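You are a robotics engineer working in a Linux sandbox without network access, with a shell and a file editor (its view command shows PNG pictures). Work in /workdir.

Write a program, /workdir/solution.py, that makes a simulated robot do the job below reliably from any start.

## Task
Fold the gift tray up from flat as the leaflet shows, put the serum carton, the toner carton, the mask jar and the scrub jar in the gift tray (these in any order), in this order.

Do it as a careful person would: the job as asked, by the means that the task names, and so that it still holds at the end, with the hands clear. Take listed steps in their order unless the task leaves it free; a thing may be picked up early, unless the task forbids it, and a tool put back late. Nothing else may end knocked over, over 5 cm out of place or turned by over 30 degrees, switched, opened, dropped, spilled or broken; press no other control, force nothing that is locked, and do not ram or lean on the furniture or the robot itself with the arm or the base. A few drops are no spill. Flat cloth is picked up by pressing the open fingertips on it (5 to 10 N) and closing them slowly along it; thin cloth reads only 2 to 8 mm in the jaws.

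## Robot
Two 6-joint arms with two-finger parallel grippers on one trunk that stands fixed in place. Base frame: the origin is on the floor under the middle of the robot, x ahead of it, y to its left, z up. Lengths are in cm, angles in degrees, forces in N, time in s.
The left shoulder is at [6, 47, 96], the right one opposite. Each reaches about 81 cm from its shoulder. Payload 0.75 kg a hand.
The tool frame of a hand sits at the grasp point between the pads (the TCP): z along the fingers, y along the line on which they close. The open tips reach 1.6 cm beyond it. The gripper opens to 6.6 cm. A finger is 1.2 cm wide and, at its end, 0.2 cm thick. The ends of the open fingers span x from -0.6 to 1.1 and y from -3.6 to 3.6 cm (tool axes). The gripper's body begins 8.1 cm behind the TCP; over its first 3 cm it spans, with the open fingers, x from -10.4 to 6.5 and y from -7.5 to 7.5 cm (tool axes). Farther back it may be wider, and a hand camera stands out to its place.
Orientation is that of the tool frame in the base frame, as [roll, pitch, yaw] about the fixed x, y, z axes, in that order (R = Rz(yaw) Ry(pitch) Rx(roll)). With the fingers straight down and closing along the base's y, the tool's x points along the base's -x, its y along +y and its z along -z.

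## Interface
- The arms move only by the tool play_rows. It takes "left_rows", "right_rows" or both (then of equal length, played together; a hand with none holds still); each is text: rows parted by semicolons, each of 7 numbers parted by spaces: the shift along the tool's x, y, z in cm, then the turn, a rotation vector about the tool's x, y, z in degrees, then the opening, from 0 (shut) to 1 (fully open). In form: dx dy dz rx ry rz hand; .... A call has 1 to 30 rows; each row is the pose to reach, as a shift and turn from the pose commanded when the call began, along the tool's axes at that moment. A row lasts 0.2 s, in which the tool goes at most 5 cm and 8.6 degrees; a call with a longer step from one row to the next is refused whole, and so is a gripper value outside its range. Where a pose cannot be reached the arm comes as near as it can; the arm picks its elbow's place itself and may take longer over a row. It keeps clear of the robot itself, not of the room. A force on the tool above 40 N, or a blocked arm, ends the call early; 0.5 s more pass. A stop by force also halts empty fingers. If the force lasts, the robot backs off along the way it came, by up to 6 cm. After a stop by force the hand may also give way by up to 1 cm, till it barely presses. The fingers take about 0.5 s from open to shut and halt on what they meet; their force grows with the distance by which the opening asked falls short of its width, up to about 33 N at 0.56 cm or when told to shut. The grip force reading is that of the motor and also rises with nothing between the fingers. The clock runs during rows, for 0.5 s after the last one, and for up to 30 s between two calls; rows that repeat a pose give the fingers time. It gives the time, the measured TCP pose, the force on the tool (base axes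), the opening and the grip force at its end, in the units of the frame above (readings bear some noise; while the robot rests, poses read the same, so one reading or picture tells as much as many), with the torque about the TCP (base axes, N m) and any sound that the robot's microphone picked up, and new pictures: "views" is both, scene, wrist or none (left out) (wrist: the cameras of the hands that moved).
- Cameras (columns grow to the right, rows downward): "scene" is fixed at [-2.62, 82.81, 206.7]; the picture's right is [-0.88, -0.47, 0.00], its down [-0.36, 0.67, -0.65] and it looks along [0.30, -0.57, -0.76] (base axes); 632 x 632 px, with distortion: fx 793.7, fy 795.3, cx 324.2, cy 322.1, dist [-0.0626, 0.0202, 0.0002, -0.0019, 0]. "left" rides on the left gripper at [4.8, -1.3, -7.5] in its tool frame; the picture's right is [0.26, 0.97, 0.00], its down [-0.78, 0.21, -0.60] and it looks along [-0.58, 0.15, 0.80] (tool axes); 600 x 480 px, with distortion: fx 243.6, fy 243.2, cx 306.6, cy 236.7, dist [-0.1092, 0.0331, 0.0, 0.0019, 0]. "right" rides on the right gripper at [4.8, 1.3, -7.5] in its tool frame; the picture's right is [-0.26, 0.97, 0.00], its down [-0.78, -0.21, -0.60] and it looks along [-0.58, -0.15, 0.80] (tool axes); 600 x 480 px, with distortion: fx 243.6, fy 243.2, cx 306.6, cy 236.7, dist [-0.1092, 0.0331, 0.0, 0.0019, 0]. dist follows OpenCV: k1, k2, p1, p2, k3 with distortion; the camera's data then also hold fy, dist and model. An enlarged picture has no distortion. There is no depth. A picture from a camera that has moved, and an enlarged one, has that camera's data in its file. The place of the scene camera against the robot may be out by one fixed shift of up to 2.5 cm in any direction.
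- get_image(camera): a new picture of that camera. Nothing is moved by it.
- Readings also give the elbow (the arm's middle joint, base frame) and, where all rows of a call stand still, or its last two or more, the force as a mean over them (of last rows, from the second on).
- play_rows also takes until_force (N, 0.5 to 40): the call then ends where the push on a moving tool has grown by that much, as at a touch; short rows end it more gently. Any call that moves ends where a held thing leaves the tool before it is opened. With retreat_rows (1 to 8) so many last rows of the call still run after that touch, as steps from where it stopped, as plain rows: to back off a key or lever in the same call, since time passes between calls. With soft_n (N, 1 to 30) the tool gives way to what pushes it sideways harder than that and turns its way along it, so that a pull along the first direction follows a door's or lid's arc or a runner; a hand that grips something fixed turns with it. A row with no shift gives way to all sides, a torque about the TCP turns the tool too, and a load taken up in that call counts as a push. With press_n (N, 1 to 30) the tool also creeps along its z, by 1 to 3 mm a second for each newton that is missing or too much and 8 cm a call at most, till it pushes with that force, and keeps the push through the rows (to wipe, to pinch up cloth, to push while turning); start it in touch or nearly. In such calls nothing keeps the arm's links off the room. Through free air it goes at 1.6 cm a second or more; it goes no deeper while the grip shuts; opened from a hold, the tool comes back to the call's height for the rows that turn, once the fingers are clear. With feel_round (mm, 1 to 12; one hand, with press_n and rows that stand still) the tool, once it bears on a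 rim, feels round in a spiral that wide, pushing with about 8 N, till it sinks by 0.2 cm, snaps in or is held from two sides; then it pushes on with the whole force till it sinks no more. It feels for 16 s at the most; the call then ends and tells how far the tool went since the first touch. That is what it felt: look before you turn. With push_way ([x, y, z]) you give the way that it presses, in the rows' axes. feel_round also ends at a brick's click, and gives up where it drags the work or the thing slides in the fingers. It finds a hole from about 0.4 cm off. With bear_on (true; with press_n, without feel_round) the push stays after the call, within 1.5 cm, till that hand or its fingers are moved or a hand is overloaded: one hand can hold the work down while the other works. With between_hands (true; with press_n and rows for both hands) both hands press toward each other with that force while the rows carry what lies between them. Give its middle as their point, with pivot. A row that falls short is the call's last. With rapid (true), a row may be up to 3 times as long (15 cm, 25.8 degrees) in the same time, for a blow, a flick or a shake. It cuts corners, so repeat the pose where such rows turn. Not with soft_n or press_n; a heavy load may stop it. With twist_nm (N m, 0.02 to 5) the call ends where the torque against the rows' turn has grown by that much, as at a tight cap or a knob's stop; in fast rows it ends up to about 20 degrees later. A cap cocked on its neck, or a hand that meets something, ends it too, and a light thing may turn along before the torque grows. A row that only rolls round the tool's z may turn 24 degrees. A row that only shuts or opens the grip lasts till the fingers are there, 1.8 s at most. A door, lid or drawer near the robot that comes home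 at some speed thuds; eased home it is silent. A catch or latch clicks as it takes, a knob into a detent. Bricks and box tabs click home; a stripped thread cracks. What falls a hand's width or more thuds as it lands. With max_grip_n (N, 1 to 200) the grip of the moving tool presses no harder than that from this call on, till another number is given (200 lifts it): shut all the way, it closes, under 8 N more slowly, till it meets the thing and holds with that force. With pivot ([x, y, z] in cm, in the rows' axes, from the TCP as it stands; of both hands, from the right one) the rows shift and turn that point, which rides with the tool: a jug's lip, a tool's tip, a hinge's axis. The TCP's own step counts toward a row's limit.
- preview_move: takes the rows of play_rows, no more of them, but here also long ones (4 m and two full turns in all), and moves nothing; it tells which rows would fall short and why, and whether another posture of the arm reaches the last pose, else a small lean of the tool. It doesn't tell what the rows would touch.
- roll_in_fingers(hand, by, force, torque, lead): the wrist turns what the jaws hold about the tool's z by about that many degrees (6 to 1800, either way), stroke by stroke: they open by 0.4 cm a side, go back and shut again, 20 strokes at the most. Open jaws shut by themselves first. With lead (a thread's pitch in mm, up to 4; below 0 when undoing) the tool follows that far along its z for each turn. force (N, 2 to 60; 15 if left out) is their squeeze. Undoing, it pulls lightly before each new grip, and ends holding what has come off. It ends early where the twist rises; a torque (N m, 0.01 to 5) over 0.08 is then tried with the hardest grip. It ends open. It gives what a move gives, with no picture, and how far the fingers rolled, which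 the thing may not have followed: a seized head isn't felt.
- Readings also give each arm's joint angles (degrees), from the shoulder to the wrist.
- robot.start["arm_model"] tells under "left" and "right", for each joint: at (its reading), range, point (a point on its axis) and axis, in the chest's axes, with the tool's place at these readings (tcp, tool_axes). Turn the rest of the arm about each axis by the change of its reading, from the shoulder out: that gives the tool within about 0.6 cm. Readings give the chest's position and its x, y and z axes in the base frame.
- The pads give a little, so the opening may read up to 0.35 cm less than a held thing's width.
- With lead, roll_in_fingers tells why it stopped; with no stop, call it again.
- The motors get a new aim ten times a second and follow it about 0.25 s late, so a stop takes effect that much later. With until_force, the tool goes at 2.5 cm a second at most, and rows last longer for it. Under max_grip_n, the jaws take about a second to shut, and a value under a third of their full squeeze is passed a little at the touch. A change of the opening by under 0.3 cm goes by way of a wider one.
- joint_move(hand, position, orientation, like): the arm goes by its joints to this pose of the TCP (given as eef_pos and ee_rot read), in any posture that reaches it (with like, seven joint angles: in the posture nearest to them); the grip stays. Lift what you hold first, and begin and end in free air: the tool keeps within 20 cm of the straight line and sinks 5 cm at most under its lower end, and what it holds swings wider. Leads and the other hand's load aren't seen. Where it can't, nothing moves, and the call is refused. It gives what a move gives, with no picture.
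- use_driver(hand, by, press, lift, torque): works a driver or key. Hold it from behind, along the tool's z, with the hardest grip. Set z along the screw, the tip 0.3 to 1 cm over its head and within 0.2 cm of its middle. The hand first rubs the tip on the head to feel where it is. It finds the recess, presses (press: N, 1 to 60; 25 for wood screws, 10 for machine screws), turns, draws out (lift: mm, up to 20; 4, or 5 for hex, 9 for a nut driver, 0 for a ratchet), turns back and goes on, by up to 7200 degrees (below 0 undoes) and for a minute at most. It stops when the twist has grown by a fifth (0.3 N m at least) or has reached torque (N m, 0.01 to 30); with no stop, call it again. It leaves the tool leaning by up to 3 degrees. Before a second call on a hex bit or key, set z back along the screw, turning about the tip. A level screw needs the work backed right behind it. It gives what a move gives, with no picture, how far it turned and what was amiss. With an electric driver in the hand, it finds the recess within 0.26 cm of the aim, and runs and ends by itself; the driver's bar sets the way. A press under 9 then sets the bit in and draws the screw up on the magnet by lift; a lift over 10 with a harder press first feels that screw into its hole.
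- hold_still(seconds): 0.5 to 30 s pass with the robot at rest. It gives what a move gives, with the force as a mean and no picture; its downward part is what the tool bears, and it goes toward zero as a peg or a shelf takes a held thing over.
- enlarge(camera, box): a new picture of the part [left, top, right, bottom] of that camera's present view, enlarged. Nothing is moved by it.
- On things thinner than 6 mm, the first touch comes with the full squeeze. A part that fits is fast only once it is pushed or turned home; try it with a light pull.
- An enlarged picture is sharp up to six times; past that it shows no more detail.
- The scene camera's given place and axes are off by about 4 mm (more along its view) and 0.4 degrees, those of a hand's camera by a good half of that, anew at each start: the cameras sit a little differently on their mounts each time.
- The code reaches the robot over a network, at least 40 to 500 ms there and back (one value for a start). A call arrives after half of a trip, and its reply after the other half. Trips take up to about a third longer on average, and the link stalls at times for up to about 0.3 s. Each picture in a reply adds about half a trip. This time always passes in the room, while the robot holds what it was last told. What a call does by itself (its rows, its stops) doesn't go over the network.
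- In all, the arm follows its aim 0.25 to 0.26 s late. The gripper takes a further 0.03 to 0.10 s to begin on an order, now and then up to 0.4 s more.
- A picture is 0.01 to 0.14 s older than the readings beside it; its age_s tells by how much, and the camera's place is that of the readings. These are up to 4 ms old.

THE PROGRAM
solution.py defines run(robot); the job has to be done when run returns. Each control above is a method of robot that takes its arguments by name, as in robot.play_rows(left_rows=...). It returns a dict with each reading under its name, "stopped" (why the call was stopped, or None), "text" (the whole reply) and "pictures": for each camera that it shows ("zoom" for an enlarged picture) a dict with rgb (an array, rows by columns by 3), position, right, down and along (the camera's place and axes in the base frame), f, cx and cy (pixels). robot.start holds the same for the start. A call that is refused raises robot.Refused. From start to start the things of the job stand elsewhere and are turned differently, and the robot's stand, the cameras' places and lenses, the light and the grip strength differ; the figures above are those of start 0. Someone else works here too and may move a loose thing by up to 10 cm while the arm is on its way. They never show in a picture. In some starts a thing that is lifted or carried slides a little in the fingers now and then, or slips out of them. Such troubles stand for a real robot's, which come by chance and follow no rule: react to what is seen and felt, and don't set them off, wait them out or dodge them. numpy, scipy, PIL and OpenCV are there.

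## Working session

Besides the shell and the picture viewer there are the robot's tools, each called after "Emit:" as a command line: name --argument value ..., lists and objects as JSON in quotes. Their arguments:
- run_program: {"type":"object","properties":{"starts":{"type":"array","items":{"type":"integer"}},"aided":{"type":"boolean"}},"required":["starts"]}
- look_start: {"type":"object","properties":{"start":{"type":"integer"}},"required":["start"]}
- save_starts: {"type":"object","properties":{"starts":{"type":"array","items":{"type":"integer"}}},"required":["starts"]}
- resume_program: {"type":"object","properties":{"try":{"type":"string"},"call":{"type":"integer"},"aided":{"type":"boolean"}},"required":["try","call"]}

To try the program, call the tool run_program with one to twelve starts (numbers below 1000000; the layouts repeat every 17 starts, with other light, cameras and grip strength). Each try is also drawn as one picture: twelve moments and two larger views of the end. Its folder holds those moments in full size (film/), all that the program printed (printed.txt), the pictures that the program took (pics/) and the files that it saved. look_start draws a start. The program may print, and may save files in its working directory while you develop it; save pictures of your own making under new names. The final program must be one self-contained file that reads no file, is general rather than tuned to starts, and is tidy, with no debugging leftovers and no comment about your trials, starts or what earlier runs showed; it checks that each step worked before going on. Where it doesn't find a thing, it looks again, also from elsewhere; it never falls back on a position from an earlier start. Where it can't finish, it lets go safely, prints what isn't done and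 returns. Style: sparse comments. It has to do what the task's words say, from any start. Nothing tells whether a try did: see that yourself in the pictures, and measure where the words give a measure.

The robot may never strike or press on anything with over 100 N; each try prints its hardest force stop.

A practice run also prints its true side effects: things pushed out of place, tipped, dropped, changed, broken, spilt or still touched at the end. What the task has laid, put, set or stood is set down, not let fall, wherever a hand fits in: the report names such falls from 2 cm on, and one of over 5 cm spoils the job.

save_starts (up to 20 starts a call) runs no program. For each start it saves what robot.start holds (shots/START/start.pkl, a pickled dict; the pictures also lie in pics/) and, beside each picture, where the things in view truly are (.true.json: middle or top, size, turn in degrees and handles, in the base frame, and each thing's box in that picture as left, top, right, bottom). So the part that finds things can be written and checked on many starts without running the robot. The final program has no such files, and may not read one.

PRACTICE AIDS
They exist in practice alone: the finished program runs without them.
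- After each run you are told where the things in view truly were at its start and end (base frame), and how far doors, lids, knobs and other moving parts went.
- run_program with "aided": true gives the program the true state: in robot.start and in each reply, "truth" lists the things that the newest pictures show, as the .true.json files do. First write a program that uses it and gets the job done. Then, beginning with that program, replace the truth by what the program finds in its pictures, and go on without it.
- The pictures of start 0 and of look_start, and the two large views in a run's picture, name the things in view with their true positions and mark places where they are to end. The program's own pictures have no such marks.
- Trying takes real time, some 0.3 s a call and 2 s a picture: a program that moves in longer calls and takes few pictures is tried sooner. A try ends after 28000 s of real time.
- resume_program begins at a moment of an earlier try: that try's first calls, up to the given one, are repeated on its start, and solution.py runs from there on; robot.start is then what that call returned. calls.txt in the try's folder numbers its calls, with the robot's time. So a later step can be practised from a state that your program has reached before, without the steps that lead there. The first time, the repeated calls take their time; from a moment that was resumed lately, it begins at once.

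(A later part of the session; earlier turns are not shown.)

```bash
cd /workdir && cat src/d_pack.py src/f_job.py; cat dev/dbg.py
```

```text
# ---------------------------------------------------------------- moving the goods

CARRY, HOVER = 7.0, 4.5


class Grip:
    """A hand's posture at a thing. Pitch is about the closing line and stays the same while the thing is held."""

    def __init__(self, centre, azimuth, pitch, roll):
        self.centre, self.azimuth, self.pitch, self.roll = centre, azimuth, pitch, roll
        self.rise = max(0.55, 0.2 + abs(roll) / 22)

    def way(self, height, gap, rows=1):
        frame = Rz(self.azimuth) @ Rx(self.roll)
        p = self.centre + frame @ UP * (self.rise + min(height, HOVER)) + UP * max(0, height - HOVER)
        return Way(p, frame @ Ry(self.pitch) @ DOWN, gap, rows=rows)


class Packer:
    def obstacles(self, but):
        things = [thing for thing in self.goods if thing.name != but.name and thing.centre is not None]
        return things + (self.tray.walls() if self.tray.angle['wall', FRONT] > 45 else [])

    def room(self, ways, things=None):
        """How near the hand comes to anything at the waypoints."""
        things = self.goods if things is None else things
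        points = np.vstack([hand_points(way.p, way.R, way.gap) for way in ways])
        low = min((way.p + BODY @ way.R.T)[:, 2].min() for way in ways) - self.tray.origin[2] - 1
        points = points[points[:, 2] < self.tray.origin[2] + 8]
        return min([thing.distance(points).min() for thing in things if thing.centre is not None and len(points)] + [3, low])

    def best_grip(self, side, thing, centre, azimuths, pitch, rolls, gap):
        """The most upright grip at this place that the hand reaches with room to spare, and its cost."""
        hand, best, things = self.rig.hands[side], (np.inf, None), self.obstacles(thing)
        for roll in rolls:
            for azimuth, cost in azimuths:
                cost += abs(roll) / 4
                grip = Grip(centre, azimuth, pitch, roll)
                ways = [grip.way(height, gap) for height in (CARRY + 2, HOVER, 2, 0)]
                if cost >= best[0] or not hand.arm.spans(ways[0]) or not hand.arm.spans(ways[-1]):
                    continue
                cost += 12 * max(0, 0.9 - self.room(ways, things))
                if cost < best[0] and hand.reaches([ways[0], ways[-1]]):
                    best = cost, grip
        return best

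    def plan_transfer(self, thing, places):
        """The hand and its grips to take a thing to the cheapest of the places, given as (centre, yaw, cost)."""
        best = np.inf, None
        turns = range(0, 360, 20) if thing.round else (0, 180)
        for side in SIDES:
            for pitch in (0, -10, 10, -20, 20, -28, 28, -35, 35, -42, 42):
                cost = abs(pitch) / 12
                if cost >= best[0]:
                    continue
                more, pick = self.best_grip(side, thing, thing.centre, [(thing.yaw + a, abs(sin((thing.yaw + a) / 2))) for a in turns],
                                            pitch, [0] if thing.round else [0, -7, 7, -14, 14, -21, 21, -28, 28], OPEN)
                for centre, yaw, extra in places:
                    if cost + more + extra >= best[0]:
                        continue
                    last, put = self.best_grip(side, thing, centre, [(yaw + a, abs(sin((yaw + a - pick.azimuth) / 2))) for a in turns],
                                               pitch, [0, -6, 6, -12, 12], thing.size[1] + 1)
                    if cost + more + extra + last < best[0]:
                        best = cost + more + extra + last, (side, pick, put)
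        return best

    def route(self, side, way):
        """Waypoints to a pose by even turns of the joints, without sinking on the way."""
        hand = self.rig.hands[side]
        q, z, ways = hand.solve(way.p, way.R), hand.pose(hand.goal)[0][2], []
        parts = int(np.abs(q - hand.goal).max() / 20) + 1
        for f in np.arange(1, parts + 1) / parts:
            p, R = hand.pose(hand.goal + (q - hand.goal) * f)
            ways.append(Way([*p[:2], max(p[2], z + (way.p[2] - z) * f)], R, way.gap))
        return ways

    def travel(self, side, way, **options):
        self.go(side, self.route(side, way), 3, **options)

    def stand_by(self, side):
        self.travel(side, Way([36, side * 38, self.tray.origin[2] + 22], Rz(-side * 45) @ DOWN, OPEN))

    def approach(self, thing, places):
        """Brings a hand over a thing, following it if it has been moved; returns the hand and its two grips."""
        for _ in range(4):
            plan = self.plan_transfer(thing, places)[1]
            if not plan:
                raise Trouble(f'there is no way to move the {thing.name}')
            side, pick, put = plan
            was = thing.moved(thing.centre, thing.yaw)
            self.stand_by(-side)
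            self.travel(side, pick.way(CARRY + 2, OPEN))
            self.go(side, [pick.way(HOVER, OPEN)])
            self.inspect(side, thing)
            swing = 0 if thing.round else (thing.yaw - was.yaw + 90) % 180 - 90
            if np.linalg.norm(thing.centre - was.centre) < 2 and abs(swing) < 12:
                pick.centre, pick.azimuth, put.rise = thing.centre, pick.azimuth + swing, pick.rise
                return side, pick, put
            self.go(side, [pick.way(CARRY + 2, OPEN)])
        raise Trouble(f'the {thing.name} keeps moving')

    def set_down(self, side, grip):
        hand = self.rig.hands[side]
        self.travel(side, grip.way(CARRY, 0), carrying=True)
        self.go(side, [grip.way(HOVER, 0), grip.way(3, 0)], 1.2, carrying=True)
        if hand.force[2] > 15:
            raise Trouble('something lies where the load is to go')
        self.go(side, [grip.way(-0.2, 0)], 0.6, carrying=True)
        gap = hand.width + 1.1
        self.go(side, [grip.way(-0.2, gap), grip.way(-0.2, gap, 3), grip.way(HOVER, gap), grip.way(CARRY + 2, gap)], 1.5)

    def transfer(self, thing, places):
        """Takes a thing to one of the places and sets it down there, or else back where it was."""
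        thing.seen = False
        side, pick, put = self.approach(thing, places)
        hand, thing.seen = self.rig.hands[side], False
        self.go(side, [pick.way(HOVER - 0.5, OPEN), pick.way(0, OPEN)], 1.2)
        self.go(side, [pick.way(0, 0, 5), pick.way(0, 0, 2)])
        if not -0.6 < hand.width - thing.size[1] < 0.9:
            self.go(side, [pick.way(0, OPEN, 3)])
            raise Trouble(f'the {thing.name} is not in the jaws')
        try:
            self.go(side, [pick.way(HOVER, 0), pick.way(CARRY, 0)], 1.5, carrying=True)
            self.set_down(side, put)
        except Trouble:
            if hand.laden():
                self.let_go(side, CARRY + 1)
                self.set_down(side, pick)
            raise
        thing.centre, thing.yaw = put.centre, put.azimuth

    def in_the_way(self, thing, pull, margin=0):
        """Whether a thing lies where the card or the fingers will go, the blank being drawn forward by pull."""
        u, v, _ = np.array([self.local(p) for p in thing.outline()]).T
        zones = ((-16, 17, 13), (-14, 14.5, 20.5), (-8.5, 10, 25.5), (-4.5, 6.5, 29))
        if pull:
            zones = [(front - pull, back - pull, half) for front, back, half in zones] + [(-12.5, 12.5, 19), (-8, 11, 25)]
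        return any(((u > front - margin) & (u < back + margin) & (abs(v) < half + margin)).any() for front, back, half in zones)

    def free_places(self, thing, step):
        """The thing at places on the board that have space round them, and that space."""
        others = self.obstacles(thing)
        for u, v, yaw in grid(np.arange(-14, 16.1, step), np.arange(-33, 33.1, step), (0,) if thing.round else (0, 45, 90, 135)):
            centre = self.board.centre + Rz(self.board.yaw) @ [u, v, (BOARD[2] + thing.size[2]) / 2]
            there = thing.moved(centre, self.board.yaw + yaw)
            space = min([5] + [other.distance(there.outline()).min() for other in others])
            if space > 2.5 and centre[0] > 29 and not self.tray.holds(there):
                yield there, space

    def park(self, thing, pull):
        """Moves a thing to a place that the folding leaves alone."""
        places = [(there.centre, there.yaw, np.linalg.norm(there.centre - thing.centre) / 12 + max(0, there.centre[0] - 52) / 4 + 5 - space)
                  for there, space in self.free_places(thing, 1.5)
                  if abs(self.local(there.centre)[1]) > 15 and not self.in_the_way(there, pull, 1.2)]
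        self.transfer(thing, sorted(places, key=lambda place: place[2])[:12])

    def relay(self, thing, places):
        """Sets a thing down between the arms, where a new grip can take it on to one of the places."""
        stops = sorted(self.free_places(thing, 3), key=lambda stop: np.hypot(*stop[0].centre[:2] - (35, 0)) - 2 * stop[1])[:40]
        stops = [(there.centre, there.yaw, self.plan_transfer(there, places)[0]) for there, _ in stops]
        self.transfer(thing, [stop for stop in stops if stop[2] < np.inf])

    def pack(self, thing):
        if not thing.seen:
            raise Trouble(f'the {thing.name} is not to be seen')
        spots = [(-2.5, 0), (3.3, 0)] if thing.round else [(0.4, 7.3), (0.4, -7.3)]
        centres = [self.at(u, v, CARD + thing.size[2] / 2) for u, v in spots]
        packed = [other for other in self.goods if other is not thing and self.tray.holds(other)]
        places = [(centre, self.tray.yaw, 0) for centre in centres if all(other.distance(centre[None])[0] > 1 for other in packed)]
        if self.plan_transfer(thing, places)[1]:
            self.transfer(thing, places)
        else:
            self.relay(thing, places)


# ---------------------------------------------------------------- the job

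class Job(Eyes, Folder, Packer):
    def __init__(self, robot):
        self.rig = Rig(robot)
        self.goods = [Thing('serum carton', CARTON), Thing('toner carton', CARTON), Thing('mask jar', JAR), Thing('scrub jar', JAR)]
        self.tray = self.board = None
        self.colours, self.errors = {}, {}
        self.outcomes, self.seated, self.sprung, self.tries = [], set(), Counter(), Counter()

    def pull_needed(self):
        """A far blank is drawn so far that its edge overhangs the board's, but no farther than its base lies safe."""
        ahead = (Rz(-self.board.yaw) @ (self.board.centre - self.tray.origin))[0]
        pull = min(max(self.tray.origin[0] - 39.7, 6.85 - ahead), 12 - ahead)
        return pull if self.tray.origin[0] > 42.5 and pull > 1.5 else 0

    def berth(self):
        """What is folded next, and the least, best and greatest distance of the tray from the robot for it."""
        edge = self.board.centre[0] - BOARD[0] / 2
        if self.tray.angle['wall', BACK] < 65:
            return 'the back wall', 35, 40.5, 42.3
        if self.tray.open_ears(FRONT):
            # Ears that hang over the board's edge catch on it.
            return 'the front ears', max(35.5, edge + 11.3), max(39.5, edge + 13), max(44, edge + 16)
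        return 'the ends', max(35, edge + 4.5), np.clip(edge + 8, 39.5, 42.3), 44

    def chores(self, stuck):
        """What helps the folding along but is not asked for."""
        tray = self.tray
        flat = self.lies_flat(FRONT)
        pull = self.pull_needed() if flat else 0
        for thing in self.goods:
            if thing.seen and not tray.closed(LEFT if self.local(thing.centre)[1] > 0 else RIGHT):
                if self.in_the_way(thing, pull, 0 if flat else -1.5):
                    yield f'clear the {thing.name} away', partial(self.park, thing, pull)
        if pull:
            yield 'draw the blank near', partial(self.pull, pull)
        name, least, best, most = self.berth()
        x, y, z = tray.origin
        astray = max(abs(y - self.board.centre[1]) / 4, abs(tray.yaw) / 10, abs(x - best) / 4 * stuck)
        if tray.angle['wall', FRONT] > 65 and not any(map(tray.holds, self.goods)):
            if astray > (0.4 if stuck else 1) or not least < x < most:
                yield f'slide the tray to its place for {name}', partial(self.drag, Tray([best, self.board.centre[1], z], 0))

    def folds(self):
        tray, names = self.tray, {FRONT: 'front', BACK: 'back'}
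        for wall in FRONT, BACK:
            if tray.angle['wall', wall] < 65:
                yield f'raise the {names[wall]} wall', partial(self.fold_wall, wall)
        for wall in FRONT, BACK:
            for side in tray.open_ears(wall):
                yield f'fold in the {SIDES[side]} {names[wall]} ear', partial(self.fold_ear, side, wall)
        for side in RIGHT, LEFT:
            if not tray.closed(side):
                yield f'close the {SIDES[side]} end', partial(self.fold_end, side)

    def tabs(self):
        """An end wall can look closed while only friction holds it; each of its tabs clicks as it takes."""
        for side in filter(self.tray.closed, SIDES):
            if side not in self.seated:
                yield f'seat the {SIDES[side]} tabs', partial(self.seat_tabs, side)
            if self.rig.hands[side].clicks < 2:
                yield f'latch the {SIDES[side]} tabs', partial(self.fold_end, side)

    def loads(self):
        """The jars go in first, side by side in the middle, and the one from the farther side first."""
        def order(thing):
            return not thing.round, thing.centre is None or self.local(thing.centre)[1] * self.tray.origin[1] > 0

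        for thing in sorted(self.goods, key=order):
            if not (thing.seen and self.tray.holds(thing)):
                yield f'put the {thing.name} in the tray', partial(self.pack, thing)

    def next_step(self, stuck):
        """The first step that has tries left. Nothing is packed while a fold is missing."""
        needed = list(self.folds())[:1] or list(self.loads())
        steps = [step for step in needed if self.tries[step[0]] < 6]
        first = [step for step in (*self.chores(stuck), *self.tabs()) if self.tries[step[0]] < 3]
        return (first + steps)[0] if steps else None

    def back_off(self):
        """Lets go of whatever the hands have, setting a load down first, and lifts them clear."""
        for side in sorted(SIDES, key=lambda side: -self.rig.hands[side].p[2]):
            hand = self.rig.hands[side]
            for nearer in 0, 2, -2:
                try:
                    p, R = hand.pose(hand.goal)
                    while hand.laden() and hand.force[2] < 10 and p[2] > self.tray.origin[2] + 1:
                        p = p - 0.8 * UP
                        self.go(side, [Way(p, R, 0)])
                    gap, inward = min(OPEN, hand.width + 1.2), hand.arm.point[1] - p
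                    above = p + nearer * inward / np.linalg.norm(inward) + max(0, self.tray.origin[2] + 13 - p[2]) * UP
                    self.go(side, [Way(p, R, gap, rows=3), Way(above, R, gap)], 1.5, max_grip_n=200)
                    break
                except Trouble as trouble:
                    print(trouble)

    def work(self):
        self.find_blank()
        stuck, failures = False, 0
        while failures < 25:
            try:
                self.survey(self.look())
                step = self.next_step(stuck)
                if step is None:
                    return
                self.tries[step[0]] += 1
                step[1]()
                stuck = False
            except Trouble as trouble:
                print(trouble)
                stuck, failures = True, failures + 1
                self.back_off()


def run(robot):
    job = Job(robot)
    try:
        job.work()
    except (Trouble, GiveUp) as trouble:
        print(trouble)
        job.back_off()
    left = [name for name, _ in (*job.folds(), *job.tabs(), *job.loads())]
    print('Not done: ' + '; '.join(left) if left else 'The tray is folded and packed.')

# ======== development wrapper
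import pickle,sys,builtins,traceback
np.set_printoptions(precision=1, suppress=True, linewidth=200)
def log(*a):
    with open('log.txt','a') as f: builtins.print(*a,file=f)
def print(*a):
    log('!!',*a); builtins.print(*[str(x)[:110] for x in a])
KEYS={'front wall':('wall',-1),'back wall':('wall',1)}
for s,n in SIDES.items():
    KEYS.update({n+' front ear':('ear',s,-1),n+' back ear':('ear',s,1),n+' outer wall':('outer',s),n+' wall top':('top',s),n+' inner wall':('inner',s)})
SHORT={k:''.join(w[0] for w in n.split()) for n,k in KEYS.items()}
_Rig=Rig
class Rig(_Rig):
    def __init__(S,robot):
        _Rig.__init__(S,robot); S.truth={}; S.n=0; S.t=0; S.pics=[]
    def call(S,control,**a):
        r=_Rig.call(S,control,**a); S.n+=1; S.t=r.get('time',S.t)
        for t in r.get('truth') or []: S.truth[t['name']]=t
        for l in r['text'].split('\n'):
            if not re.match(r'(time|left|right|chest|stops so far|taken|[0-9.]+ times|$)',l) or 'short' in l or 'reach' in l: log('   >>',l[:200])
        return r
    def ang(S):
        if 'gift tray' not in S.truth: return ''
        T=S.truth['gift tray']
        return ' '.join(f"{''.join(w[0] for w in n.split()[2:])}={t['now']:.0f}" for n,t in sorted(S.truth.items()) if abs(t.get('now',0))>1.5)+f" T{T['centre'][0]},{T['centre'][1]},{T['yaw']+90:.0f}"
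    def move(S,ways,step=3.5,**o):
        f=sys._getframe(1)
        while f.f_code.co_name in('go','travel'): f=f.f_back
        try: return _Rig.move(S,ways,step,**o)
        finally:
            if f.f_code.co_name not in ('look_from','stand_by'):
              for s in ways:
                H=S.hands[s]
                log(f'[{S.n}] {f.f_code.co_name} {H.name[0]} {S.job.local(H.tip(-1))}{S.job.local(H.tip(1)) if H.width>0.3 else ""} w{H.width:.2f} e{H.p-H.arm.pose(H.goal)[0]} o{H.offset[2]:.1f} F{H.force.round()} q5={H.q[4]:.0f}',S.ang())
_View=View
class View(_View):
    def __init__(S,picture,*a):
        _View.__init__(S,picture,*a); S.args=({**picture,'rgb':cv2.imencode('.png',picture['rgb'])[1]},*a)
_follow=follow_tray; _locate=locate; K=[0]
def dump(views,**k):
    K[0]+=1; pickle.dump(dict(views=[(v.args,v.error) for v in views],**k),open(f'v{K[0]:03d}.pkl','wb')); return K[0]
def follow_tray(views,tray,outcomes,held=False):
    t,w=_follow(views,tray,outcomes,held)
    k=dump(views,was=tray.vector(),outcomes=outcomes,held=held,tray=t.vector(),truth=JOB.rig.truth)
    log(f'LOOK v{k} t={JOB.rig.t:.0f} {t.vector()[:4]} w={w:.3f}',' '.join(f'{SHORT[h]}={t.angle[h]:.0f}' for h in HINGES if abs(t.angle[h])>3),'|',JOB.rig.ang())
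    return t,w
def locate(views,thing,centres,yaws,level):
    f,sc=_locate(views,thing,centres,yaws,level); t=JOB.rig.truth.get(thing.name)
    k=dump(views,name=thing.name,size=thing.size,found=(f.centre,f.yaw),centres=centres) if len(views)==1 or sc<0.5 else ''
    log(f'SPOT v{k} {thing.name} n={len(views)} {f.centre} {f.yaw:.0f} s={sc:.2f}',(t['centre'],t['yaw']) if t else '')
    return f,sc
_Job=Job
class Job(_Job):
    def __init__(S,robot):
        global JOB
        _Job.__init__(S,robot); S.rig.job=JOB=S
    def calibrate(S):
        ok=_Job.calibrate(S); log('CAL',ok,S.tray.vector()[:4],*S.errors.values(),S.rig.ang()); return ok
    def next_step(S,stuck):
        s=_Job.next_step(S,stuck)
        if s: log('STEP',s[0],S.tries[s[0]]+1)
        return s
    def work(S):
        try: _Job.work(S)
        except (Trouble,GiveUp): raise
        except Exception: log(traceback.format_exc()); builtins.print(traceback.format_exc()[-400:])
        builtins.print('retried:',{k:v for k,v in S.tries.items() if v>1+('end' in k or 'front wall' in k)})
```

```bash
cd /workdir && cat src/e_see.py
```

```text
# ---------------------------------------------------------------- seeing

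# Tints are log R/G and log B/G, counted from those of the blue board; the third number is a tolerance.
PINK = np.array([0.48, -0.12])
COLOURS = {'board': (0, 0, 0.1), 'serum carton': (-0.11, -0.38, 0.13), 'toner carton': (0.3, 0.08, 0.11),
           'mask jar': (0.19, -0.22, 0.06), 'scrub jar': (0.31, -0.85, 0.3)}
SPREAD = np.array([3, 3, 0.02, 6] + [{'wall': 10, 'ear': 10, 'outer': 12, 'top': 4, 'inner': 6}[hinge[0]] for hinge in HINGES])


def tints(rgb):
    image = cv2.GaussianBlur(rgb.astype(np.float32), (0, 0), 1) + 4
    return np.log(image[..., ::2] / image[..., 1:2]), image.mean(axis=2)


def board_colour(rgb):
    """The tint and brightness of the board, found as the partner of the card's tint."""
    tint, light = tints(rgb)
    lit = light > 30
    counts = cv2.GaussianBlur(np.histogram2d(*tint[lit].T, bins=80, range=[(-0.8, 0.8)] * 2)[0], (0, 0), 1.5)
    pairs = counts[:56, 6:] * counts[24:, :-6]
    guess = 0.02 * np.add(np.unravel_index(pairs.argmax(), pairs.shape), (0, 6)) - 0.79
    board = lit & (np.linalg.norm(tint - guess, axis=2) < 0.1)
    return np.median(tint[board], axis=0), np.median(light[board])


def pick(image, pixels, outside=0):
    x, y = np.moveaxis(np.round(np.clip(pixels, -9, 9999)).astype(int), -1, 0)
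    inside = (x >= 0) & (y >= 0) & (x < image.shape[1]) & (y < image.shape[0])
    return np.where(inside, image[y * inside, x * inside], outside)


def border(mask, beside, count=350):
    """Pixels on the border between a mask and what lies beside it, with their outward normals."""
    soft = cv2.GaussianBlur(mask.astype(np.float32), (0, 0), 2)
    y, x = np.nonzero(mask & ~cv2.erode(mask.astype(np.uint8), np.ones((3, 3))).astype(bool))
    normals = -np.c_[cv2.Sobel(soft, -1, 1, 0)[y, x], cv2.Sobel(soft, -1, 0, 1)[y, x]]
    normals /= np.linalg.norm(normals, axis=1, keepdims=True) + 1e-6
    pixels = np.c_[x, y] + 0.4 * normals
    good = np.nonzero(pick(beside, pixels + 4 * normals, False) & pick(beside, pixels + 6 * normals, False))[0]
    good = good[::len(good) // count + 1]
    return pixels[good], normals[good]


class View:
    """A picture and its camera. The camera's error is a turn about the pivot and a shift; slack is how unsure it is."""

    def __init__(self, picture, board, pivot, error, slack):
        self.position, self.pivot = np.array(picture['position']), pivot
        self.axes = np.array([picture['right'], picture['down'], picture['along']])
        self.f = np.array([picture['f'], picture.get('fy', picture['f'])])
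        self.middle = np.array([picture['cx'], picture['cy']])
        self.dist = np.array(picture.get('dist', np.zeros(5)))
        self.prior = self.error = np.array(error, float)
        self.slack = np.repeat(slack, 3)
        tint, light = tints(picture['rgb'])
        self.tint, self.light, self.unlike = tint - board[0], light / board[1], {}
        self.rgb = picture['rgb'].astype(np.float32) + 8
        pink, aside = np.moveaxis(self.tint @ np.array([PINK, PINK[::-1] * [-1, 1]]).T / (PINK @ PINK), -1, 0)
        self.card = (pink > 0.68) & (abs(aside) < 0.32) & (self.light > 0.42)
        self.clear = ((pink < 0.2) & (self.light > 0.42)) | ((pink < 0.55) & (self.light > 0.95))
        self.border = border(self.card, self.clear)
        self.patches = cv2.connectedComponents(self.card.astype(np.uint8))[1]

    def pose(self, error=None):
        error = self.error if error is None else error
        Q = rotation(error[:3])
        return self.pivot + Q @ (self.position - self.pivot) + error[3:], self.axes @ Q.T

    def project(self, points, error=None):
        position, axes = self.pose(error)
        x, y, z = np.moveaxis((points - position) @ axes.T, -1, 0)
        x, y = x / np.maximum(z, 1), y / np.maximum(z, 1)
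        k1, k2, p1, p2 = self.dist[:4]
        r = x * x + y * y
        k = 1 + k1 * r + k2 * r * r + 2 * (p1 * y + p2 * x)
        return self.middle + self.f * np.stack([x * k + p2 * r, y * k + p1 * r], axis=-1)

    def off_colour(self, name, points):
        """How far the picture at these points is from a thing's colour, in tolerances; nan where it is too dark to tell."""
        if name not in self.unlike:
            off = np.linalg.norm(cv2.GaussianBlur(self.tint, (0, 0), 1) - COLOURS[name][:2], axis=2) / COLOURS[name][2]
            self.unlike[name] = np.where(self.light > 0.45, off, np.nan)
        return pick(self.unlike[name], self.project(points), np.nan)

    def paint(self, polygons):
        mask = np.zeros(self.light.shape, np.uint8)
        for polygon in polygons:
            cv2.fillPoly(mask, [np.round(np.clip(polygon, -3000, 3000) * 4).astype(np.int32)], 1, shift=2)
        return mask.astype(bool)


def rim_spots():
    """Spots round the rim of every panel: their panels' numbers and their places on them."""
    rims = []
    for shape in SHAPES:
        edges = zip(shape, np.roll(shape, -1, axis=0))
        rims.append(np.vstack([np.linspace(a, b, int(np.linalg.norm(b - a) / 0.5) + 1, endpoint=False) for a, b in edges]))
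    return np.concatenate([[number] * len(rim) for number, rim in enumerate(rims)]), np.vstack(rims)


RIM_PANELS, RIM_SPOTS = rim_spots()
RIM_RINGS = [np.nonzero(RIM_PANELS == number)[0] for number in range(len(SHAPES))]


def outline(view, points):
    """Of the rim's points, those on the card's outline in a view: their numbers, pixels and outward normals."""
    pixels = view.project(points)
    normals = np.zeros_like(pixels)
    for ring in RIM_RINGS:
        along = np.roll(pixels[ring], -1, axis=0) - pixels[ring]
        across = along[:, ::-1] * [1, -1]
        normals[ring] = across * np.sign((across * pixels[ring]).sum()) / (np.linalg.norm(along, axis=1, keepdims=True) + 1e-6)
    covered = view.paint(pixels[ring] for ring in RIM_RINGS)
    free = np.nonzero(~pick(covered, pixels + 2.5 * normals, True))[0]
    return free, pixels[free], normals[free]


def fit_tray(views, guess, spread, blur=14):
    """Bends and shifts the tray, and corrects the cameras, until its outline lies on the card's in all views."""
    def rim(vector):
        return Tray.of(vector).place(RIM_PANELS, RIM_SPOTS)

    size = len(spread)
    prior = np.concatenate([guess.vector()] + [view.prior for view in views])
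    slack = np.concatenate([spread] + [view.slack for view in views])
    state = prior.copy()
    for blur in np.geomspace(blur, 2, 12):
        points = rim(state[:size])
        nudged = [rim(state[:size] + step) for step in 0.05 * np.eye(size)]
        H, g = np.diag(slack ** -2.0), (prior - state) / slack ** 2
        for at, view in zip(range(size, len(state), 6), views):
            view.error, (seen, seen_normals) = state[at:at + 6].copy(), view.border
            numbers, pixels, normals = outline(view, points)
            if len(numbers) == 0 or len(seen) == 0:
                continue
            distance, nearest = cKDTree(np.c_[pixels, 2 * blur * normals]).query(np.c_[seen, 2 * blur * seen_normals])
            numbers, pixels, normals = numbers[nearest], pixels[nearest], normals[nearest]
            moved = [view.project(other[numbers]) for other in nudged]
            moved += [view.project(points[numbers], view.error + step) for step in 0.05 * np.eye(6)]
            J = np.zeros((len(seen), len(state)))
            J[:, [*range(size), *range(at, at + 6)]] = ((np.array(moved) - pixels) * normals).sum(axis=2).T / 0.05
            miss = ((seen - pixels) * normals).sum(axis=1)
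            weight = (distance < 3 * blur + 3) / (1 + (miss / blur) ** 2) ** 2 / (4 + blur) ** 2
            H, g = H + J.T * weight @ J, g + J.T @ (weight * miss)
        state += np.linalg.solve(H, g)
    return Tray.of(state[:size])


def misfit(views, tray):
    """The share of the card's area in the views that the tray's outline gets wrong."""
    points, wrong, total = tray.place(RIM_PANELS, RIM_SPOTS), 1000, 1000
    inside = tray.origin + grid((-7, 7), (-12, 12), (5,))[[0, 1, 3, 2]] @ tray.axes.T
    for view in views:
        pixels = view.project(points)
        model = view.paint(pixels[ring] for ring in RIM_RINGS)
        stray = view.card & ~model & (np.bincount(view.patches[model], minlength=view.patches.max() + 1) > 200)[view.patches]
        missing = model & view.clear
        if tray.closed(LEFT) and tray.closed(RIGHT):
            missing &= ~view.paint([view.project(inside)])
        wrong += cv2.erode((stray | missing).astype(np.uint8), np.ones((3, 3))).sum()
        total += (model & view.card).sum()
    return wrong / total


def search_tray(views, tray, reach=14, heights=(0,)):
    """The place nearby at which most of the tray, bent as it is, lies on card in the views."""
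    spots = tray.place(RIM_PANELS, RIM_SPOTS)[::8] - tray.origin
    origins = tray.origin + grid(*[np.arange(-reach, reach + 1, 1.4)] * 2, heights)
    swings = np.arange(-36, 37, 6)
    scores = np.array([sum(pick(view.card * 1 - view.clear, view.project(origins[:, None] + spots @ Rz(swing).T)).sum(axis=1)
                           for view in views) for swing in swings])
    i, j = np.unravel_index(scores.argmax(), scores.shape)
    return Tray(origins[j], tray.yaw + swings[i], tray.angle)


def other_shapes():
    """Ways in which one part of the tray may be bent."""
    shapes = [{hinge: angle} for hinge in WALLS for angle in range(0, 91, 15)] + [raised(FRONT), raised(BACK)]
    shapes += [{ear: angle} for ear in EARS for angle in (-40, -20, 0, 25, 90)]
    return shapes + flap_shapes(LEFT) + flap_shapes(RIGHT)


def follow_tray(views, tray, outcomes, held=False):
    """The tray as the views show it, and its misfit, given where it was and how it may have been bent since."""
    def fitted(start):
        found = fit_tray(views, start, SPREAD * np.r_[[0.05 if held else 1] * 4, np.ones(len(HINGES))]).settled()
        return misfit(views, found), found, [view.error for view in views]

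    guesses = [tray.bent(angles) for angles in (*outcomes, {})]
    fits = [fitted(guess) for guess in guesses]
    if not held and min(fit[0] for fit in fits) > 0.03:
        fits += [fitted(search_tray(views, guess)) for guess in guesses]
    wrong, tray, errors = fits[np.argmin([fit[0] for fit in fits] + 0.0005 * np.arange(len(fits)))]
    for _ in range(0 if held else 4):
        for view, error in zip(views, errors):
            view.error = error
        other = min(map(tray.bent, other_shapes()), key=lambda other: misfit(views, other))
        if misfit(views, other) > wrong - 0.004:
            break
        wrong, tray, errors = fitted(other)
    for ear in EARS:
        if not held and tray.angle['wall', ear[2]] > 65 and tray.angle[ear] > 12 and tray.angle['outer', ear[1]] < 33:
            angle, contrast = ear_angle(views, tray, ear)
            if contrast > 0.09:
                tray.angle[ear] = angle
    return tray, wrong


def ear_angle(views, tray, ear):
    """The angle at which the ear's cut edge, with the light and dark dots of its flutes, shows best, and how well."""
    angles, spots = np.arange(-60, 131, 2.5), np.linspace((0.8, 4.73), (4.1, 4.52), 34)
    edges = np.array([tray.bent({ear: angle}).place(1 + HINGES.index(ear), spots) for angle in angles])
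    score = 0
    for view in views:
        light = np.log(pick(view.rgb[..., 1], view.project(edges), 1))
        score += np.median(abs(light[:, 3:] - light[:, :-3]), axis=1) / len(views)
    score = np.convolve(score, np.ones(3) / 3, 'same')
    return angles[score.argmax()], score.max()


def match(view, thing, centres, yaw, margins):
    """For each centre, the share of the thing's outline at which its colour ends; a glancing view counts less."""
    spots, normals = (part @ Rz(yaw).T for part in thing.rim())
    spots, half, shares = centres[:, None] + spots, UP * thing.size[2] / 2, 0
    facing = ((view.pose()[0] - spots) * normals).sum(axis=2) > 0
    for margin in margins:
        ends = []
        for rim in spots + half, spots - half:
            inside, outside = (view.off_colour(thing.name, rim + sign * margin * normals) for sign in (-1, 1))
            ends.append(np.nan_to_num(np.clip(2 * (outside - inside), 0, 1) * np.clip(3 - 2 * inside, 0, 1)))
        shares += np.maximum(ends[0], ends[1] * facing) / len(margins)
    score, sight = shares.mean(axis=1), view.position - centres
    if thing.round:
        # A stripe of the same colour has edges in one direction only.
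        score = (score + shares.reshape(-1, 2, 4, 3).mean(axis=(1, 3)).min(axis=1)) / 2
    return score * np.interp(sight[:, 2] / np.linalg.norm(sight, axis=1), [0.45, 0.68], [0.3, 1])


def locate(views, thing, centres, yaws, level):
    """The thing as it best fits the views, starting from these centres, and its score in the best view.
    level gives the height of what a thing stands on."""
    def ranked(centres, yaws, margins):
        scores = np.array([[match(view, thing, centres, yaw, margins) for view in views] for yaw in yaws])
        total = (scores ** 3).sum(axis=1)
        while total.max() >= 0:
            i, j = np.unravel_index(total.argmax(), total.shape)
            yield total[i, j], thing.moved(centres[j], yaws[i]), scores[i, :, j].max()
            total[:, np.linalg.norm(centres - centres[j], axis=1) < 5] = -1

    def refined(found):
        for step, swing, margins in (0.35, 4, [0.5, 1]), (0.12, 1.5, [0.2, 0.45, 0.8]):
            middle = np.r_[found.centre[:2], level(found) + thing.size[2] / 2]
            offsets = step * np.arange(-3, 4)
            turns = [0] if thing.round else swing * 10 / max(thing.size) * np.arange(-2, 3)
            total, found, score = next(ranked(middle + grid(offsets, offsets, [0]), found.yaw + np.array(turns), margins))
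        return total, found, score

    top = centres + UP * thing.size[2] / 2
    centres = centres[np.any([view.off_colour(thing.name, top) < 1.5 for view in views], axis=0) | (thing.name == 'board')]
    if len(centres) == 0:
        return thing, 0
    peaks = islice(ranked(centres, [0] if thing.round else yaws, [1]), 6 if thing.round else 1)
    return max((refined(peak[1]) for peak in peaks), key=lambda fit: fit[0])[1:]


def sharpen(view, thing):
    """The thing shifted so that the rim of its top also lies on sharp edges, which a gleam on it has not."""
    image = np.log(cv2.GaussianBlur(view.rgb, (0, 0), 1))
    slope = np.hypot(cv2.Sobel(image, -1, 1, 0), cv2.Sobel(image, -1, 0, 1)).max(axis=2)
    edges = cv2.GaussianBlur(np.minimum(slope / 0.35, 1), (0, 0), 1.5)
    top, height = thing.rim()[0] + UP * thing.size[2] / 2, thing.centre[2]
    for step, count, margins in (0.2, 11, [0.3, 0.7]), (0.1, 3, [0.15, 0.3, 0.6]):
        offsets, few = step * np.arange(-count, count + 1), step * np.arange(-4, 5)
        centres = thing.centre + grid(offsets, offsets, few if thing.round else [0])
        yaws = [0] if thing.round else thing.yaw + 15 * few
        scores = np.array([match(view, thing, centres, yaw, margins) - 0.08 * (centres[:, 2] - height) ** 2
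                           + 0.7 * pick(edges, view.project(centres[:, None] + top @ Rz(yaw).T)).mean(axis=1) for yaw in yaws])
        i, j = np.unravel_index(scores.argmax(), scores.shape)
        thing = thing.moved(centres[j], yaws[i])
    return np.r_[thing.centre[:2], height], thing.yaw


class Eyes:
    def view(self, camera, around=None, half=28, slack=None):
        """A new picture of a hand's camera, or of the scene camera enlarged round a place."""
        if camera == SCENE:
            wide = self.rig.robot.start['pictures']['scene']
            x, y, z = np.array([wide['right'], wide['down'], wide['along']]) @ (around - wide['position'])
            size = np.array(wide['rgb'].shape[1::-1]) - 1
            middle = np.clip([wide['cx'] + wide['f'] * x / z, wide['cy'] + wide['f'] * y / z], 0, size)
            box = np.clip([middle - wide['f'] * half / z, middle + wide['f'] * half / z], 0, size)
            picture = self.rig.call('enlarge', camera='scene', box=box.astype(int).ravel().tolist())['pictures']['zoom']
            pivot, slack = np.array(picture['position']), slack or (0.1, 0.15)
        else:
            picture = self.rig.call('get_image', camera=SIDES[camera])['pictures'][SIDES[camera]]
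            pivot, slack = self.rig.hands[camera].p, slack or (0.5, 0.15)
        if camera not in self.colours:
            self.colours[camera] = board_colour(picture['rgb'])
        return View(picture, self.colours[camera], pivot, self.errors.get(camera, np.zeros(6)), slack)

    def look_from(self, u=0, v=17, z=20, lean=10, spin=90):
        ways = {side: self.tip(min(u, 50 - self.tray.origin[0]), side * v, z, self.posture(side, lean, 0, spin), OPEN) for side in SIDES}
        self.rig.move({side: self.route(side, way) for side, way in ways.items()})
        if self.rig.adrift:
            self.rig.adrift = False
            for side, way in ways.items():
                self.rig.jump(side, way)
            self.rig.move({side: [way] for side, way in ways.items()})

    def calibrate(self):
        """Finds the flat blank and, from its outline, how the cameras truly stand; tells whether that worked."""
        self.look_from()
        views = [self.view(SCENE, self.tray.origin, 34, (0.4, 1.3))] + [self.view(side, slack=(3, 0.35)) for side in (LEFT, RIGHT)]
        for view, sag in zip(views, (0, 0.3, 0.3)):
            view.prior = np.r_[0, 0, 0, -sag * UP]
        tray = fit_tray(views, search_tray(views, self.tray, 16, (-3, 0, 3)), np.r_[3, 3, 2, 6, np.full(len(HINGES), 0.1)], 28)
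        if misfit(views, tray) > 0.07:
            return False
        self.tray, self.errors = tray, {camera: view.error for camera, view in zip((SCENE, LEFT, RIGHT), views)}
        for side, hand in self.rig.hands.items():
            hand.skew = rotation(self.errors[side][:3])
        return True

    def find_blank(self):
        ahead = np.array(self.rig.robot.start['chest position']) + [44, 0, -21]
        for shift in (0, 0, 0), (0, 14, 0), (0, -14, 0), (8, 0, 4):
            self.tray, self.colours = Tray(ahead + shift, 0), {}
            if self.calibrate() and self.calibrate():
                return
        raise GiveUp('the blank is not to be seen')

    def look(self):
        """Brings the tray's place and creases up to date; returns the views."""
        for pose in (), (3, 22, 23, 5), (-3, 14, 22, 15):
            self.look_from(*pose)
            views = [self.view(SCENE, self.at(0, 0, 2)), self.view(LEFT), self.view(RIGHT)]
            tray, wrong = follow_tray(views, self.tray, self.outcomes)
            if wrong < 0.09:
                self.tray, self.outcomes = tray, []
                return views
        raise GiveUp('the tray is not to be made out')

    def peek(self, side):
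        """Looks at one end flap while the other hand holds the tray."""
        self.go(side, [self.tip(0, side * 19, 16, self.posture(side, 15, 0, 0), OPEN)])
        views = [self.view(SCENE, self.at(0, 0, 2)), self.view(side, slack=(0.8, 0.25))]
        self.tray = follow_tray(views, self.tray, flap_shapes(side)[1:], held=True)[0]

    def level(self, thing):
        """The height of what a thing stands on: the tray's base, the board or the table."""
        if self.tray.holds(thing):
            return self.tray.origin[2] + CARD
        beside = self.board.distance(thing.outline() * [1, 1, 0] + self.board.centre * UP) > 0
        return self.tray.origin[2] - BOARD[2] * beside.mean()

    def spot(self, views, thing, around, reach, shunned=()):
        """The thing as it best fits the views within reach of a place, and its score."""
        centres = around * [1, 1, 0] + grid(*[np.arange(-r, r + 1) for r in reach], [self.tray.origin[2] + thing.size[2] / 2])
        for place in shunned:
            centres = centres[np.linalg.norm(centres - place, axis=1) > 8]
        return locate(views, thing, centres, np.arange(0, 180, 15), self.level)

    def survey(self, views):
        """Finds the goods whose places are in doubt, from as many places as it takes."""
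        for thing in self.goods:
            if not thing.seen and thing.centre is not None:
                thing.note(*self.spot(views, thing, thing.centre, (3, 3)), 0.4)
        poses = (2, 36, 22, 0), (-6, 30, 21, 0, 0), (8, 30, 21, 0, 0), (0, 42, 24, 0, 30), (0, 14, 22, 5, 30)
        for pose, least in zip(poses, (0.68, 0.65, 0.61, 0.5, 0.38)):
            missing = [thing for thing in self.goods if not thing.seen]
            if not missing:
                break
            self.look_from(*pose)
            views = views + [view for side in SIDES for view in (self.view(SCENE, self.at(2, side * 26, 0)), self.view(side))]
            if self.board is None:
                centres = self.tray.origin + grid(range(-12, 13), range(-12, 13), [-BOARD[2] / 2])
                self.board = locate(views, Thing('board', BOARD), centres, range(-12, 13, 3), lambda _: self.tray.origin[2] - BOARD[2])[0]
            for thing in missing:
                thing.note(*self.spot(views, thing, self.board.centre, (23, 56), thing.missed if least < 0.6 else ()), least)

    def inspect(self, side, thing):
        """Finds a thing anew from just above it, as the hand's readings count places."""
        view = self.view(side)
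        view.error = view.error * [1, 1, 1, 0, 0, 1]
        found, score = self.spot([view], thing, thing.centre, (12, 12))
        # A white jar and a bit of white paper look alike, unless the jar was plain to see there before.
        before = thing.score if np.linalg.norm(found.centre - thing.centre) < 3 else 0
        thing.note(found, score, 0.56 if thing.round and before < 0.6 else 0.38)
        thing.score = before
        if not thing.seen:
            thing.missed, thing.centre = thing.missed + [thing.centre], None
            raise Trouble(f'the {thing.name} is not where it was')
        thing.centre, thing.yaw = sharpen(view, thing)
```

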